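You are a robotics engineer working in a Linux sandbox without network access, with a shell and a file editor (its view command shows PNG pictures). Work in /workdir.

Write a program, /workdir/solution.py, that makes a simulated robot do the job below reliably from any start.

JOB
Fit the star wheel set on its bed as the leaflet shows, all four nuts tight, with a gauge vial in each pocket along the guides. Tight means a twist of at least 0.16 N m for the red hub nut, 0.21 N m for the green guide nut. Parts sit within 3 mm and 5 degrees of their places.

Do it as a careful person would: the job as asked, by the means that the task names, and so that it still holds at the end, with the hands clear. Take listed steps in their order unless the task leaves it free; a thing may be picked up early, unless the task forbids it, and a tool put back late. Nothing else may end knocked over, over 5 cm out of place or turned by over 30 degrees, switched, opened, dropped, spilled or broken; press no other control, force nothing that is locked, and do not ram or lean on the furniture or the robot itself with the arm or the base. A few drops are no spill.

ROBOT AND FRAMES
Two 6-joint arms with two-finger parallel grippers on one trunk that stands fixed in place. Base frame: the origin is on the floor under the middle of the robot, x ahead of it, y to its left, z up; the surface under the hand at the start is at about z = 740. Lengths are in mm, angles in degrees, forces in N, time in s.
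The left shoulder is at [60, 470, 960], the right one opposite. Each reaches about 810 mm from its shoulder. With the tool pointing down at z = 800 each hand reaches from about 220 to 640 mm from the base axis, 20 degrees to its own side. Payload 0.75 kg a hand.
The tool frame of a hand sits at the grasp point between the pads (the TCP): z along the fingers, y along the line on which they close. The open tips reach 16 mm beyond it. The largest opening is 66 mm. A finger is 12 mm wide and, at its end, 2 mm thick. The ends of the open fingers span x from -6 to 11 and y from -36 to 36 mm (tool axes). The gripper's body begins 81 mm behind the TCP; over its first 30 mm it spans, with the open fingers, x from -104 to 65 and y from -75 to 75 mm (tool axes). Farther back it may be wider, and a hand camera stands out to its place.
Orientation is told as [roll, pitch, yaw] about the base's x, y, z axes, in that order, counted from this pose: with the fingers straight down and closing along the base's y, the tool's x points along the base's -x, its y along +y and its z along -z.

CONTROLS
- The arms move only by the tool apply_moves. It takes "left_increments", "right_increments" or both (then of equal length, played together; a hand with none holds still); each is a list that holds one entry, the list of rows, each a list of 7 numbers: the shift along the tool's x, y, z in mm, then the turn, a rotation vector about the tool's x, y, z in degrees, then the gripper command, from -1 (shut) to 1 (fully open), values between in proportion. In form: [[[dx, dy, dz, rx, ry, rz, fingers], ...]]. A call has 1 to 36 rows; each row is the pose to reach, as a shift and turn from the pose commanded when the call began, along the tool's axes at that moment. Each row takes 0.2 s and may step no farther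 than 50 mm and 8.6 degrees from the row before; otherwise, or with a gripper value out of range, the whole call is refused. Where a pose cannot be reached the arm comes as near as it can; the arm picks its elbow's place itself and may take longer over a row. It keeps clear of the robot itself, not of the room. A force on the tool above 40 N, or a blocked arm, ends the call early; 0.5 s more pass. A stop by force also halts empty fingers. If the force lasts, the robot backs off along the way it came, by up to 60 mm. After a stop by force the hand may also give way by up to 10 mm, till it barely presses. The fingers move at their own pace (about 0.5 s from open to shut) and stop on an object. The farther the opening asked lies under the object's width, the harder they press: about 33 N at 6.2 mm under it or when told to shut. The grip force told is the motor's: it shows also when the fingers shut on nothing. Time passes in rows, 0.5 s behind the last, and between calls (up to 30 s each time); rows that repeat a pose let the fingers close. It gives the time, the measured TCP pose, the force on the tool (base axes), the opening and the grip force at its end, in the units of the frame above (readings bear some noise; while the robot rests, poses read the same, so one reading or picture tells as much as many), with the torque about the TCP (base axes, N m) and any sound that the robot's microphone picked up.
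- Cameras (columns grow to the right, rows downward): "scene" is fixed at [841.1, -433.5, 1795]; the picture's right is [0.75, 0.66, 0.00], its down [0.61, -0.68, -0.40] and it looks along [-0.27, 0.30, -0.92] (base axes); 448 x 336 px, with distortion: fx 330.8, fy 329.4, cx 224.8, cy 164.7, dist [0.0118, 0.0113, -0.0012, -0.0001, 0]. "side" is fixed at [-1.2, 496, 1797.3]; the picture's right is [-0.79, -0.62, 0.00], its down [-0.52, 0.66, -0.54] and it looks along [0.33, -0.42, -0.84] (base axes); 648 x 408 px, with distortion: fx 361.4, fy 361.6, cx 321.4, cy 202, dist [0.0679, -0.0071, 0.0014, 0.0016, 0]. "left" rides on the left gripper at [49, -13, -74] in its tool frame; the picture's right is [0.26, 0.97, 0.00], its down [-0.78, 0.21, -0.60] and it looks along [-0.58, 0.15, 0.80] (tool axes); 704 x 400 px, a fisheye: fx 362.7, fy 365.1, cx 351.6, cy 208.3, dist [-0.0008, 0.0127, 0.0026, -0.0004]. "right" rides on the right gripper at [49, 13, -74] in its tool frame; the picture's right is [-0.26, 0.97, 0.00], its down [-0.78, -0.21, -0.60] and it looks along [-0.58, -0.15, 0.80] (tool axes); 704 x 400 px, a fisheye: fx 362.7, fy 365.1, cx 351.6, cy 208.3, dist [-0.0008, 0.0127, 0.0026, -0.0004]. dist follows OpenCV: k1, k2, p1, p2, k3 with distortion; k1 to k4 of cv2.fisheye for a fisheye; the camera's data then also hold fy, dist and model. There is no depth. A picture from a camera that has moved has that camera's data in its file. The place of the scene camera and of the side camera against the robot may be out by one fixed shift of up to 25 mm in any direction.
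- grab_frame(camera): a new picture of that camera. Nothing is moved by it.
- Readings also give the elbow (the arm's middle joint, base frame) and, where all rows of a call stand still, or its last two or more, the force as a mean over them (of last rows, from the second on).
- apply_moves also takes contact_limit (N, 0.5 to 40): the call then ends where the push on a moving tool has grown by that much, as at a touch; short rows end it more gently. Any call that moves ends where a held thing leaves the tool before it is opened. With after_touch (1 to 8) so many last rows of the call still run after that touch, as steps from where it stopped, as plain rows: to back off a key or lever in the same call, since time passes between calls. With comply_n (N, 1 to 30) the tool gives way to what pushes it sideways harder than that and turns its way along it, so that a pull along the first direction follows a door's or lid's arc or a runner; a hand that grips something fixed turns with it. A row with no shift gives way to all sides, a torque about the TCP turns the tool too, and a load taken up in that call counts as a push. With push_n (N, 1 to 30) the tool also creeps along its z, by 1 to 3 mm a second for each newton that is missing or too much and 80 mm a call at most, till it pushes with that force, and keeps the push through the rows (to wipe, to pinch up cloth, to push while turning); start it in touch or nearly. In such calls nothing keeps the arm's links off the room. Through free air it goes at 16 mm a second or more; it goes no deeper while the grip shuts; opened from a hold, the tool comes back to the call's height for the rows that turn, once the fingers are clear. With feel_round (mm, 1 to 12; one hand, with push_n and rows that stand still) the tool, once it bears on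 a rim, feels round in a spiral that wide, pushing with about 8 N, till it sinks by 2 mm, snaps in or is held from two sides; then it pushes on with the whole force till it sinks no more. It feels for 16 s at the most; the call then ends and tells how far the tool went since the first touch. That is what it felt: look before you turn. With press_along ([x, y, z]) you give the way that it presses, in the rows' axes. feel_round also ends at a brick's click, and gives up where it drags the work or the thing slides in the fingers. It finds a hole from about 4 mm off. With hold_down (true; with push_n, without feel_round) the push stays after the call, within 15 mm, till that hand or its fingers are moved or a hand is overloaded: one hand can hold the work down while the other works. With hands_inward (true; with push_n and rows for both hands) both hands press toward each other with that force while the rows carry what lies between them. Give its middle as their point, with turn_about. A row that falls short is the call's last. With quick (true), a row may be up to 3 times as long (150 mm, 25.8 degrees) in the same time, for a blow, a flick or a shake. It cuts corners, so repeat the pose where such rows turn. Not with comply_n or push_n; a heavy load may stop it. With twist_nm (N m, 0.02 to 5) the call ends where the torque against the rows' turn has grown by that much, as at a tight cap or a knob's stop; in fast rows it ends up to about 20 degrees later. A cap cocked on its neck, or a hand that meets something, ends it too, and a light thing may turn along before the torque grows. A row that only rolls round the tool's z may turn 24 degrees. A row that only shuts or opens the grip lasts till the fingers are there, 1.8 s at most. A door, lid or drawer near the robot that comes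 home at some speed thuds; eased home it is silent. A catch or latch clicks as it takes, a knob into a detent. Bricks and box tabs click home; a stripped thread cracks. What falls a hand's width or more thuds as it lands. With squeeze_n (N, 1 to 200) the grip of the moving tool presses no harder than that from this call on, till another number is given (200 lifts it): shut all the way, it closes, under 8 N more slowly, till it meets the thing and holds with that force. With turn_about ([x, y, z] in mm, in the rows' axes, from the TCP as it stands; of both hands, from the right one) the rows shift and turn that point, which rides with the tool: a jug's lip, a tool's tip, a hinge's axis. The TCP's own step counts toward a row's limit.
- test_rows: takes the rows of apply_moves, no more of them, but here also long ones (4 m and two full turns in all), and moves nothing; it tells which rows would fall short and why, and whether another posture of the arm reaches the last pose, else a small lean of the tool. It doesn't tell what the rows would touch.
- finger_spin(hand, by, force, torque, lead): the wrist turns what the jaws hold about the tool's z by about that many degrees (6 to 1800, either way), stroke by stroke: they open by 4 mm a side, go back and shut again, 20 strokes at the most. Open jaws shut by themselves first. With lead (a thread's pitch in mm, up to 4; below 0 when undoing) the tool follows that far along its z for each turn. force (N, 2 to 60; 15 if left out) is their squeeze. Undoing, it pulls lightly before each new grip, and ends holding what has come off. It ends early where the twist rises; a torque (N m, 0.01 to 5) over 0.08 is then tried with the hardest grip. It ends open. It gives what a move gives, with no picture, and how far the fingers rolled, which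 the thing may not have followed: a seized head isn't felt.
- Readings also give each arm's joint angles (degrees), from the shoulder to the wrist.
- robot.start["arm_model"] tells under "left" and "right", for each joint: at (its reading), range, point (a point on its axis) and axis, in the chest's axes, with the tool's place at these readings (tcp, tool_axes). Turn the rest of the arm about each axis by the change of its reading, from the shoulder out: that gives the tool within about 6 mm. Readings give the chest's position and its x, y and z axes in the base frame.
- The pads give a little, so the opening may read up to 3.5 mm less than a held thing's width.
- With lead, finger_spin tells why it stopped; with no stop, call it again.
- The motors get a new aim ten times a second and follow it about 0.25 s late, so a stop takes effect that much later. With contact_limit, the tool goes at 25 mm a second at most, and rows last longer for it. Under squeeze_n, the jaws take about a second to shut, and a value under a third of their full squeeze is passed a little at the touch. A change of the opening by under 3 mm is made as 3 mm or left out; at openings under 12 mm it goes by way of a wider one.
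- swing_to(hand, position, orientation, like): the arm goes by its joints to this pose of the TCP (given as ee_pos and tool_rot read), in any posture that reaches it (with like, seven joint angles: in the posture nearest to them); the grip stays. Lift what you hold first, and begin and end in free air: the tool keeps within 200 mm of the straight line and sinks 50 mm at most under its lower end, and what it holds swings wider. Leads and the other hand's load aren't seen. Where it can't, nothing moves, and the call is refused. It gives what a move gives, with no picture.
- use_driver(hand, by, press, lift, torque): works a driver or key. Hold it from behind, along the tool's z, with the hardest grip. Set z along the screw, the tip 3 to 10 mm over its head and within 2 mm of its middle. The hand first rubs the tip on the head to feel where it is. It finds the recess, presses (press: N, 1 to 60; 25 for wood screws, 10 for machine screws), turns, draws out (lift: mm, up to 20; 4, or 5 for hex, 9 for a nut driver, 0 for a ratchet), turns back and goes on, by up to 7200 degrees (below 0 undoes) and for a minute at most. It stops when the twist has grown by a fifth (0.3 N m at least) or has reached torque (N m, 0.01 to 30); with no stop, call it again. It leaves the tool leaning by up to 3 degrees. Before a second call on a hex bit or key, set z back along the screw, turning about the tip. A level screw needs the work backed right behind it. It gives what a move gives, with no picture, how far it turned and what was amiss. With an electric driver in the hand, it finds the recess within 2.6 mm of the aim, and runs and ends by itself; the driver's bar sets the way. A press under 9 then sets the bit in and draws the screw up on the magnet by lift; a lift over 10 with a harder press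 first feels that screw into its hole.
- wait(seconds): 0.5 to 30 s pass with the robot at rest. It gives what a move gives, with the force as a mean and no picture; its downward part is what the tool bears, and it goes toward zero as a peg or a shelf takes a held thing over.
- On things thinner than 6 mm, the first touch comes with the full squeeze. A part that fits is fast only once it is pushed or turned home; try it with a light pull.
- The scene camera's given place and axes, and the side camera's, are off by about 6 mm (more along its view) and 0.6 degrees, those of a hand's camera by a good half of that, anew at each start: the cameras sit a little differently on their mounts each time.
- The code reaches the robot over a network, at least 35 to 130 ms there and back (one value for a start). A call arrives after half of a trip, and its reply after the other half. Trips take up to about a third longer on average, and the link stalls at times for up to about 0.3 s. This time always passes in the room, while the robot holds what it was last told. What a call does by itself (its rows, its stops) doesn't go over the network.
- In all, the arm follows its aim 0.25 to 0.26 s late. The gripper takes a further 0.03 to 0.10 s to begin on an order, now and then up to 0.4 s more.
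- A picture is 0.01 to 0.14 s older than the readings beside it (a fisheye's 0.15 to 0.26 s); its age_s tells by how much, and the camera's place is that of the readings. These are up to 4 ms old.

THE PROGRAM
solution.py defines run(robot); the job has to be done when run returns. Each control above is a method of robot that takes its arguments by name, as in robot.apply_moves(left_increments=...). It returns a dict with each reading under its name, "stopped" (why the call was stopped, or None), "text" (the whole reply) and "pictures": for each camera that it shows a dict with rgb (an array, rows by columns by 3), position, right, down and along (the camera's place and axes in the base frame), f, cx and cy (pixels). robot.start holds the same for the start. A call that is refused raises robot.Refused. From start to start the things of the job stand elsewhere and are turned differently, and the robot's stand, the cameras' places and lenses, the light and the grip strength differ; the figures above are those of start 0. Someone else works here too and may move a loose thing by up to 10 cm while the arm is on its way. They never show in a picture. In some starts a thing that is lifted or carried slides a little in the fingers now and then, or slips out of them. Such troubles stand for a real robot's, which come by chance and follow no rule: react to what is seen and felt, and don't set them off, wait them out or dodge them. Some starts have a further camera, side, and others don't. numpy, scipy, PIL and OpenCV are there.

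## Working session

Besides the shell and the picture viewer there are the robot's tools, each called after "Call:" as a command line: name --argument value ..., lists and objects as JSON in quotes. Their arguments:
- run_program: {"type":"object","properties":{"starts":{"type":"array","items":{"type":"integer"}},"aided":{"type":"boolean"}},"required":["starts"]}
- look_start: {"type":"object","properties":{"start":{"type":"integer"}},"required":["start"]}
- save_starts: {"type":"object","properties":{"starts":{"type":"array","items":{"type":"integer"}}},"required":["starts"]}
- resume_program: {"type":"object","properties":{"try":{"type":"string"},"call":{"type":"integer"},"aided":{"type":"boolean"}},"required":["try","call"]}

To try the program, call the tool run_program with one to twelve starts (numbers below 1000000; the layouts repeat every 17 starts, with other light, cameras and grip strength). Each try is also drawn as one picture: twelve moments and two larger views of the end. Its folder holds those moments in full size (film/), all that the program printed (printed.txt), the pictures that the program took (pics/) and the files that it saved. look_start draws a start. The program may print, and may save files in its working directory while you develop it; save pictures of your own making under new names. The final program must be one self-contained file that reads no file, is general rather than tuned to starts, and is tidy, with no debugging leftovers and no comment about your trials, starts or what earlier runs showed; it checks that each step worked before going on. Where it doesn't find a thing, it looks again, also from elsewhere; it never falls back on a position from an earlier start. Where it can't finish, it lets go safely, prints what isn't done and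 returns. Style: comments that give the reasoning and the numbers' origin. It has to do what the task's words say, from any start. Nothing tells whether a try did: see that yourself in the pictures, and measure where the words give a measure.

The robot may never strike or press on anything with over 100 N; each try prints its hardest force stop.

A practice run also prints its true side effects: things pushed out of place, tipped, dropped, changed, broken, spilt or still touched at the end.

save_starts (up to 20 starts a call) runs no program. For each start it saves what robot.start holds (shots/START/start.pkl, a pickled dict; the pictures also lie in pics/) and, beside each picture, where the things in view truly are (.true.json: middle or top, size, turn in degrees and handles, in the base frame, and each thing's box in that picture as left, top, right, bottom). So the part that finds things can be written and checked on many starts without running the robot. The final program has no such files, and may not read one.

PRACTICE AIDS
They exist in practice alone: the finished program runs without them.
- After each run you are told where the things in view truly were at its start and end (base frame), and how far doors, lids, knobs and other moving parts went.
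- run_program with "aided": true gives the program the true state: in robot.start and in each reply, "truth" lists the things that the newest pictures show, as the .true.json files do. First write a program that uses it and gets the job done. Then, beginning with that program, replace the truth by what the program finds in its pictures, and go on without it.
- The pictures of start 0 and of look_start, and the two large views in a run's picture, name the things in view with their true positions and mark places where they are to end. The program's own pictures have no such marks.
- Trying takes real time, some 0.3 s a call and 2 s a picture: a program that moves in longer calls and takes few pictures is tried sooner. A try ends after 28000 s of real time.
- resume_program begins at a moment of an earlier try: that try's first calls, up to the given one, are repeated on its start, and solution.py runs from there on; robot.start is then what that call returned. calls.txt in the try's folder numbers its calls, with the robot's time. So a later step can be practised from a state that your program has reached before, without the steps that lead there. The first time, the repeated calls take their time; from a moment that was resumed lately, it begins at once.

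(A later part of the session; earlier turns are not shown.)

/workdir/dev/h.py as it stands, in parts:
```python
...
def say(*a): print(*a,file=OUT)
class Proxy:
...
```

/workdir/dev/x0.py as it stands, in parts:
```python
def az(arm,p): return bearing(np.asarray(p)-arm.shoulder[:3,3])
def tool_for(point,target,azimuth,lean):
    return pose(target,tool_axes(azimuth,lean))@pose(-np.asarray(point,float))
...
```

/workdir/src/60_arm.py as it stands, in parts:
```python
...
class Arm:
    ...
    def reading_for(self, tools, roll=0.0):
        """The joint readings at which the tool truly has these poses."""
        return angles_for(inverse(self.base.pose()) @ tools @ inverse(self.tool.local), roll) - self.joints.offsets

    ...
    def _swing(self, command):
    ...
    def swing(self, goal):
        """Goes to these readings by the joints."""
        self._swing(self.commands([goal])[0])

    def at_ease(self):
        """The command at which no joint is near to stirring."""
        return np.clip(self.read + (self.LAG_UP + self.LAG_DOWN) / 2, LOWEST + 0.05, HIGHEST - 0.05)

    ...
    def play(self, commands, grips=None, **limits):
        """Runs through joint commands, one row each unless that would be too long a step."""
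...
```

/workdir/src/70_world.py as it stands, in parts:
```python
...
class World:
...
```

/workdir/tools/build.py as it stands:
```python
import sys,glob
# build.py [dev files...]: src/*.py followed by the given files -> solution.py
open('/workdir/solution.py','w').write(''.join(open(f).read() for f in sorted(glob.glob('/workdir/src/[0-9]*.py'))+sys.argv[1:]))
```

```bash
cd /workdir && cat runs/022_start0/out.txt | sed 's/  */ /g'
```

```text
0 0.05 [ 0. -0.02 -0.02 0. 0. 0. ] 0.00 dt 0.8
0 0.10 [ 0.01 -0. -0.07 -0.15 0.04 0.03] 0.05 dt 0.8
0 0.15 [ 0.05 0.05 -0.17 -0.24 -0.02 0.13] 0.06 dt 0.8
0 0.20 [ 0.05 0.01 -0.17 0.21 -0.04 -0.4 ] 0.11 dt 0.8
0 0.25 [ 0.05 0.01 -0.21 0.22 -0.05 -0.39] 0.16 dt 0.8
0 0.30 [ 0.1 0.01 -0.24 0.23 -0.03 -0.38] 0.16 dt 0.8
0 0.35 [ 0.14 0.02 -0.25 0.23 -0.03 -0.41] 0.17 dt 0.8
0 0.40 [ 0.19 0.02 -0.28 0.23 -0.05 -0.38] 0.17 dt 0.8
0 0.35 [ 0.19 0.02 -0.29 0.23 -0.05 -0.38] 0.12 dt 0.8
0 0.30 [ 0.2 0.01 -0.28 0.23 -0.04 -0.38] 0.06 dt 0.8
0 0.25 [ 0.2 0.01 -0.28 0.23 -0.04 -0.38] 0.01 dt 0.8
0 0.20 [ 0.21 -0.01 -0.25 0.24 -0.14 -0.38] -0.05 dt 0.8
0 0.15 [ 0.18 0.03 -0.35 0.41 -0.11 -0.67] -0.07 dt 0.8
0 0.10 [ 0.17 0.01 -0.31 0.41 -0.14 -0.68] -0.11 dt 0.8
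0 0.05 [ 0.03 -0.06 -0.22 0.44 -0.1 -0.76] -0.02 dt 1.0
0 0.00 [ 0.03 -0.07 -0.24 0.45 -0.13 -0.76] -0.07 dt 0.8
0 -0.05 [ 0.02 -0.05 -0.31 0.43 -0.1 -0.49] -0.11 dt 0.8
0 -0.10 [-0.05 -0.03 -0.33 0.43 -0.12 -0.48] -0.09 dt 0.8
0 -0.15 [-0.05 -0.03 -0.32 0.43 -0.11 -0.48] -0.14 dt 0.8
1 0.30 [ 0. 0.05 -0.12 -0.02 -0.02 0.01] -1.46 dt 0.8
1 0.60 [ 0.02 0.02 0.28 0.22 -0.32 -0.17] -1.14 dt 0.8
1 0.90 [ 0.02 0.03 0.23 0.23 -0.18 -0.22] -0.84 dt 0.9
1 1.20 [ 0.01 0.03 0.31 0.11 -0.57 -0.26] -0.55 dt 0.8
1 1.50 [ 0.01 0.36 0.32 0.32 -0.29 -0.34] -0.58 dt 0.8
1 1.80 [-0.01 0.56 0.31 0.32 -0.28 -0.36] -0.48 dt 0.8
1 2.10 [-0.02 0.81 0.23 0.3 -0.55 -0.46] -0.42 dt 0.8
1 2.40 [-0.02 1.06 0.24 0.2 -0.19 -0.45] -0.38 dt 0.9
1 2.10 [-0.01 1.06 0.25 0.12 -0.18 -0.36] -0.68 dt 0.8
1 1.80 [-0.01 1.06 0.01 0.3 0.03 -0.28] -0.97 dt 0.8
1 1.50 [-0.02 1.05 -0.01 0.3 0.28 -0.33] -1.26 dt 0.8
1 1.20 [-0.03 1.08 -0.16 0.21 0.01 -0.07] -1.59 dt 0.8
1 0.90 [-0.02 1.05 -0.05 0.13 -0.17 -0.17] -1.86 dt 0.8
1 0.60 [-0.03 1.06 -0.05 0.2 -0.08 -0.16] -2.17 dt 0.8
1 0.30 [-0.01 1.05 -0.07 0.18 0.12 -0.18] -2.46 dt 0.9
1 0.00 [-0. 1.06 -0.13 0.19 0.07 -0.18] -2.78 dt 0.8
1 -0.30 [ 0.01 0.99 0.1 0.21 -0.01 -0.25] -3.00 dt 0.8
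1 -0.60 [-0.01 0.9 0.02 0.3 -0.1 -0.48] -3.22 dt 0.8
1 -0.90 [-0.01 0.79 -0.2 0.29 0.2 -0.49] -3.41 dt 0.8
2 0.10 [-0. 0.02 0.05 0.02 -0.25 -0.07] -0.24 dt 0.9
2 0.20 [-0.01 -0. 0.13 0.02 -0.34 -0.07] -0.22 dt 0.7
2 0.30 [ 0. 0.11 0.44 0.23 -0.61 -0.19] -0.44 dt 0.8
2 0.40 [-0. 0.08 0.48 0.31 -0.59 -0.23] -0.37 dt 0.9
2 0.50 [ 0.01 0.1 0.52 0.04 -0.62 -0.2 ] -0.31 dt 0.7
2 0.60 [-0.03 0.05 0.58 0.03 -0.57 -0.21] -0.27 dt 0.8
2 0.70 [-0.03 0.03 0.86 0.18 -0.6 -0.22] -0.45 dt 0.8
2 0.80 [-0.02 0.02 1.14 0.1 -0.62 -0.24] -0.63 dt 0.8
2 0.70 [-0.01 0.01 1.14 0.04 -0.41 -0.3 ] -0.73 dt 0.9
2 0.60 [-0.01 -0.03 1.02 0.04 -0.16 -0.29] -0.71 dt 0.8
2 0.50 [-0.01 -0.08 0.6 0.09 0.06 -0.22] -0.39 dt 0.8
2 0.40 [-0.02 -0.08 0.56 0.13 0.09 -0.19] -0.45 dt 0.8
2 0.30 [-0.03 -0.02 0.49 0.13 0.03 -0.2 ] -0.48 dt 0.8
2 0.20 [-0.01 -0.06 0.27 0.22 0.02 -0.21] -0.36 dt 0.8
2 0.10 [-0.01 -0.04 0.2 0.28 0.05 -0.22] -0.39 dt 0.8
2 0.00 [-0.05 -0.08 0.1 0.28 0.12 -0.23] -0.39 dt 0.8
2 -0.10 [-0.05 -0.07 0.02 0.1 0.16 -0.23] -0.41 dt 0.8
2 -0.20 [-0.06 -0.06 0. 0.1 0.16 -0.23] -0.49 dt 0.8
2 -0.30 [-0.04 -0.11 -0.4 0.03 0.15 -0.19] -0.19 dt 0.8
3 0.05 [ 0.02 0.01 -0.09 0.28 0.02 -0.15] 0.03 dt 0.8
3 0.10 [ 0.02 0.01 -0.11 0.28 0.01 -0.15] 0.08 dt 0.8
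3 0.15 [ 0.01 -0.01 -0.09 0.28 -0.02 -0.16] 0.12 dt 0.8
3 0.20 [ 0.01 -0.02 -0.09 0.28 -0.02 -0.16] 0.17 dt 0.8
3 0.25 [-0.01 -0.02 -0.11 0.28 -0.02 -0.16] 0.22 dt 0.8
3 0.30 [-0.02 -0.02 -0.13 0.28 -0.03 -0.17] 0.27 dt 0.8
3 0.35 [-0.03 0.01 -0.2 0.28 0.02 -0.16] 0.32 dt 0.8
3 0.40 [-0.02 -0.01 -0.14 0.28 -0.01 -0.17] 0.37 dt 0.8
3 0.35 [-0.02 -0.01 -0.13 0.28 -0.03 -0.17] 0.32 dt 0.8
3 0.30 [-0.01 -0.03 -0.09 0.28 -0.08 -0.17] 0.27 dt 0.8
3 0.25 [-0.01 -0.03 -0.09 0.28 -0.08 -0.17] 0.22 dt 0.9
3 0.20 [-0.01 -0.03 -0.09 0.28 -0.08 -0.17] 0.17 dt 0.8
3 0.15 [-0.01 -0.03 -0.08 0.28 -0.08 -0.17] 0.12 dt 0.8
3 0.10 [-0.01 -0.07 -0.02 0.28 -0.09 -0.17] 0.07 dt 0.8
3 0.05 [-0.02 -0.06 -0.05 0.3 -0.13 -0.17] 0.01 dt 0.8
3 0.00 [-0.02 -0.03 -0.15 0.29 -0.12 -0.17] -0.04 dt 0.8
3 -0.05 [-0.03 -0.04 -0.16 0.29 -0.12 -0.17] -0.09 dt 0.8
3 -0.10 [-0.03 -0.02 -0.22 0.3 -0.11 -0.17] -0.15 dt 0.8
3 -0.15 [-0.03 -0.01 -0.22 0.3 -0.12 -0.17] -0.20 dt 0.8
4 0.06 [ 0. 0.02 -0.11 -0.03 0.08 -0.02] -0.57 dt 0.8
4 0.12 [ 0. -0. -0.08 -0.02 0.07 -0.02] -0.50 dt 0.8
4 0.18 [ 0. -0.01 -0.08 -0.02 0.08 -0.02] -0.45 dt 0.8
4 0.24 [ 0. 0.02 -0.15 -0.02 0.1 -0.02] -0.41 dt 0.8
4 0.29 [ 0. 0. 0.04 -0.01 0.12 -0.03] -0.37 dt 0.8
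4 0.35 [ 0. -0. 0.09 -0.01 0.07 -0.04] -0.27 dt 0.9
4 0.41 [ 0.01 0. 0.2 0.1 0.01 -0.01] -0.15 dt 0.8
4 0.47 [ 0.01 -0.01 0.22 0.11 -0. -0.02] -0.07 dt 0.8
4 0.41 [ 0.01 -0.02 0.22 0.11 0. -0.02] -0.14 dt 0.8
4 0.35 [ 0.02 -0.01 0.2 0.11 -0.01 -0.01] -0.19 dt 0.8
4 0.29 [ 0.01 0.01 0.15 0.11 0.02 -0.01] -0.28 dt 0.9
4 0.24 [ 0.01 0. 0.15 0.11 0.03 -0.01] -0.34 dt 1.0
4 0.18 [ 0.01 -0.01 0.15 0.11 0.03 -0.01] -0.41 dt 0.8
4 0.12 [ 0. -0.05 -0.02 0.09 0.1 -0.03] -0.53 dt 0.8
4 0.06 [ 0. -0.03 -0.09 0.09 0.13 -0.02] -0.62 dt 0.8
4 0.00 [-0.01 -0. -0.14 0.09 0.17 -0.02] -0.72 dt 0.8
4 -0.06 [-0.01 0.02 0.41 0.56 -0.6 -0.45] -0.00 dt 0.8
4 -0.12 [-0.01 0.03 0.41 0.56 -0.61 -0.45] -0.06 dt 0.8
4 -0.18 [-0.02 -0.02 0.52 0.59 -0.67 -0.52] -0.05 dt 0.8
5 0.05 [ 0. 0.01 -0.04 0.13 -0.06 -0.02] -0.11 dt 0.8
5 0.10 [ 0. 0.03 -0.07 0.13 -0.07 -0.02] -0.06 dt 0.9
5 0.15 [-0.01 0.03 -0.06 0.19 -0.07 -0.05] 0.02 dt 0.8
5 0.20 [-0.01 0. -0.01 0.2 -0.14 -0.05] 0.07 dt 0.7
5 0.25 [-0.02 -0.03 0.01 0.2 -0.12 -0.06] 0.13 dt 0.9
5 0.30 [-0.02 -0.03 0.01 0.2 -0.12 -0.06] 0.18 dt 0.8
5 0.35 [-0.02 -0.04 0. 0.2 -0.11 -0.06] 0.23 dt 1.0
5 0.40 [-0.03 -0.03 -0.01 0.2 -0.12 -0.06] 0.28 dt 0.8
5 0.35 [-0.03 -0.04 -0.01 0.2 -0.12 -0.06] 0.23 dt 0.8
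5 0.30 [-0.03 -0.05 -0.01 0.2 -0.11 -0.06] 0.18 dt 0.8
5 0.25 [-0.03 -0.04 -0.02 0.2 -0.12 -0.06] 0.13 dt 0.8
5 0.20 [-0.03 -0.04 -0.02 0.2 -0.12 -0.05] 0.08 dt 0.8
5 0.15 [-0.03 -0.04 -0.02 0.21 -0.15 -0.06] 0.03 dt 0.8
5 0.10 [-0.03 -0.05 -0.02 0.21 -0.14 -0.06] -0.02 dt 0.8
5 0.05 [-0.03 -0.05 -0.02 0.21 -0.14 -0.06] -0.07 dt 0.8
5 0.00 [-0.01 -0.09 0.02 0.21 -0.18 -0.05] -0.12 dt 0.8
5 -0.05 [-0.01 -0.09 0.02 0.21 -0.18 -0.05] -0.17 dt 0.8
5 -0.10 [-0.02 -0.09 0.01 0.21 -0.18 -0.06] -0.22 dt 0.9
5 -0.15 [-0.02 -0.09 0.01 0.21 -0.18 -0.06] -0.27 dt 0.8
t: 111.4
left_ee_pos: [611.8, 30.1, 879.6]
left_tool_rot: [0.0, -41.9, -26.4]
left_wrist_force: [0.3, -0.2, 0.3]
left_torque: [0.03, 0.04, 0.04]
left_width: 65.9
left_gripper_force: 0.1
left_joint angles: [41.4, 55.5, 0.0, 44.7, -15.6, 40.0, 23.3]
left_elbow: [271.0, 284.1, 1081.1]
right_ee_pos: [328.2, -441.4, 989.1]
right_tool_rot: [0.2, -12.3, 0.0]
right_wrist_force: [0.5, 0.1, 0.0]
right_torque: [0.01, 0.02, -0.01]
right_width: 65.9
right_gripper_force: 0.1
right_joint angles: [7.1, -23.1, 0.0, 127.6, -1.5, 63.4, 7.5]
right_elbow: [-2.0, -477.9, 1259.0]
chest position: [0.0, 0.0, 960.1]
chest axes: [[1.0, 0.0, 0.0], [0.0, 1.0, 0.0], [0.0, 0.0, 1.0]]
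```

```bash
cd /workdir && cat > dev/x9.py <<'E'
@guarded
def run(robot):
    W=World(Proxy(robot)); L,R=W.arms; D=[]
    R.swing(R.reading_for(tool_for((0,0,0),(330,-440,980),0,10)))
    p,lean,da=(612,30,880),42,12
    q0=L.reading_for(tool_for((0,0,0),p,az(L,p)+da,lean)); e=np.eye(6)
    for blip in (0,.8,1.4,2.5,5,12):
        L.swing(q0-3); L.swing(q0); L._swing(L.at_ease()); c0=L.command.copy(); D=[]
        for d in (0,.3,.6,.3,0,-.3,-.6,-.3,0,.5,-.5,0):
            c=c0+d*e[1]; L.play([c+blip*e[5],c]); D.append(L.read-c0)
        D=np.array(D); say('blip',blip,'sd',D.std(0)); say('   elbow',D[:,2]); say('   q4   ',D[:,4]); say('   q3   ',D[:,3]);say('   q5   ',D[:,5])
E
python tools/build.py dev/h.py dev/x0.py dev/x9.py
```

```text
(no output)
```

Call:
run_program --starts '[0]'

```text
start 0: the program ran to its end; ended at 98 s after 91 calls; force stops 0; side effects: none; picture: runs/023_start0/film.png
truly, at the start (base frame, mm): shaft collar middle [287.0, -154.0, 746.0], turned 94.0 degrees; star wheel middle [683.0, -195.0, 751.0], turned -70.0 degrees; curved guide middle [414.0, 450.0, 745.0], turned -73.0 degrees; star wheel middle [649.0, -406.0, 751.0], turned 135.0 degrees; curved guide middle [684.0, 322.0, 745.0], turned -122.0 degrees; post spacer middle [333.0, -308.0, 746.0], turned -112.0 degrees; post spacer middle [429.0, -203.0, 746.0], turned -170.0 degrees; post spacer middle [556.0, -228.0, 746.0], turned -33.0 degrees; gauge vial middle [427.0, 144.0, 771.0], turned 156.0 degrees; gauge vial middle [460.0, 27.0, 771.0], turned 142.0 degrees; gauge vial middle [404.0, -92.0, 771.0], turned -32.0 degrees; gauge vial middle [460.0, -133.0, 771.0], turned 108.0 degrees; red hub nut middle [516.0, -287.0, 753.0],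 turned -178.0 degrees; green guide nut middle [465.0, 196.0, 753.0], turned -85.0 degrees; green guide nut middle [503.0, 301.0, 753.0], turned 154.0 degrees; green guide nut middle [407.0, 260.0, 753.0], turned 110.0 degrees
truly, at the end (base frame, mm): shaft collar middle [287.0, -154.0, 746.0], turned 94.0 degrees; star wheel middle [683.0, -195.0, 751.0], turned -70.0 degrees; curved guide middle [414.0, 450.0, 745.0], turned -73.0 degrees; star wheel middle [649.0, -406.0, 751.0], turned 135.0 degrees; curved guide middle [684.0, 322.0, 745.0], turned -122.0 degrees; post spacer middle [333.0, -308.0, 746.0], turned -112.0 degrees; post spacer middle [429.0, -203.0, 746.0], turned -170.0 degrees; post spacer middle [556.0, -228.0, 746.0], turned -33.0 degrees; gauge vial middle [427.0, 144.0, 771.0], turned 156.0 degrees; gauge vial middle [460.0, 27.0, 771.0], turned 142.0 degrees; gauge vial middle [404.0, -92.0, 771.0], turned -32.0 degrees; gauge vial middle [460.0, -133.0, 771.0], turned 108.0 degrees; red hub nut middle [516.0, -287.0, 753.0], turned -178.0 degrees; green guide nut middle [465.0, 196.0, 753.0], turned -85.0 degrees; green guide nut middle [503.0, 301.0, 753.0], turned 154.0 degrees; green guide nut middle [407.0, 260.0, 753.0], turned 110.0 degrees
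```

```bash
cd /workdir && cat runs/023_start0/out.txt | sed 's/  */ /g'
```

```text
blip 0 sd [0.01 0.02 0.28 0.27 0.29 0.22]
 elbow [ 0.47 -0.06 -0.05 0.03 0.35 0.09 -0.22 0.2 0.31 0.3 0.65 0.74]
 q4 [ 0.15 0.62 0.36 0.34 0.13 0.58 0.78 0.3 0.12 0.1 -0.15 -0.25]
 q3 [ 0.02 -0.47 -0.48 -0.31 -0.07 -0.06 0.12 0.34 -0.49 -0.49 -0.37 -0.36]
 q5 [ 0.01 0.22 0.22 0.19 0.05 0.03 0.01 -0.29 0.44 0.44 0.4 0.4 ]
blip 0.8 sd [0.01 0.03 0.38 0.17 0.23 0.21]
 elbow [ 0.7 0.71 0.68 0.72 0.46 0.42 0.29 0.72 0.75 -0.27 -0.2 -0.12]
 q4 [-0.15 -0.13 0.15 0.07 0.23 0.19 0.44 -0.14 0.17 0.58 0.35 0.4 ]
 q3 [-0.49 -0.38 -0.21 -0.58 0.01 -0.18 -0.25 -0.08 -0.3 -0.17 -0.2 -0.07]
 q5 [ 0.59 0.58 0.16 0.62 -0.12 0.31 0.44 0.31 0.19 0.41 0.21 0.19]
blip 1.4 sd [0.01 0.04 0.22 0.11 0.21 0.13]
 elbow [ 0.49 0.59 0.77 0.56 0.43 0.39 0.4 0.29 0.57 0.72 -0.07 0.22]
 q4 [ 0.21 -0.1 -0.2 0.19 0.05 0.21 0.21 0.41 -0.18 0.05 0.54 0.07]
 q3 [-0.06 -0.1 -0.38 -0.07 -0.1 -0.28 -0.16 -0.2 0.04 -0.17 -0.18 -0.1 ]
 q5 [0.15 0.4 0.43 0.23 0.09 0.39 0.54 0.42 0.31 0.43 0.19 0.29]
blip 2.5 sd [0.02 0.03 0.15 0.15 0.12 0.24]
 elbow [0.15 0.12 0.29 0.22 0.2 0.24 0.2 0.32 0.53 0.5 0.54 0.49]
 q4 [ 0.32 0.41 0.13 0.27 0.31 0.27 0.24 0.22 0.11 0.33 -0.07 0.2 ]
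 q3 [-0.36 -0.56 -0.09 -0.59 -0.25 -0.16 -0.36 -0.28 -0.19 -0.39 -0.17 -0.23]
 q5 [0.42 0.82 0.21 0.92 0.26 0.13 0.43 0.22 0.44 0.5 0.32 0.13]
blip 5 sd [0.02 0.03 0.11 0.19 0.16 0.26]
 elbow [-0.01 0.17 0.13 0.35 0.29 0.25 0.42 0.29 0.3 0.19 0.26 0.19]
 q4 [ 0.64 0.32 0.39 0.22 0.25 0.23 -0.02 0.26 0.07 0.27 0.32 0.45]
 q3 [-0.24 -0.03 0.07 0.01 0.26 0.2 -0.03 -0.11 -0.3 -0.34 -0.23 -0.23]
 q5 [ 0.67 0.05 0.17 0.27 -0.23 0.18 0.47 0.19 0.48 0.64 0.28 0.64]
blip 12 sd [0.01 0.04 0.18 0.15 0.17 0.17]
 elbow [0.38 0.18 0.17 0.23 0. 0.1 0.25 0.47 0.65 0.48 0.47 0.25]
 q4 [ 0.26 0.41 0.41 -0.03 0.39 0.27 0.15 0.08 -0.11 0. 0.19 0.29]
 q3 [-0.08 -0.3 0.09 -0.01 -0.29 -0.19 -0.22 -0.22 -0.19 -0.17 0.21 -0.08]
 q5 [0.34 0.62 0.4 0.48 0.41 0.49 0.4 0.47 0.52 0.14 0.02 0.21]
```

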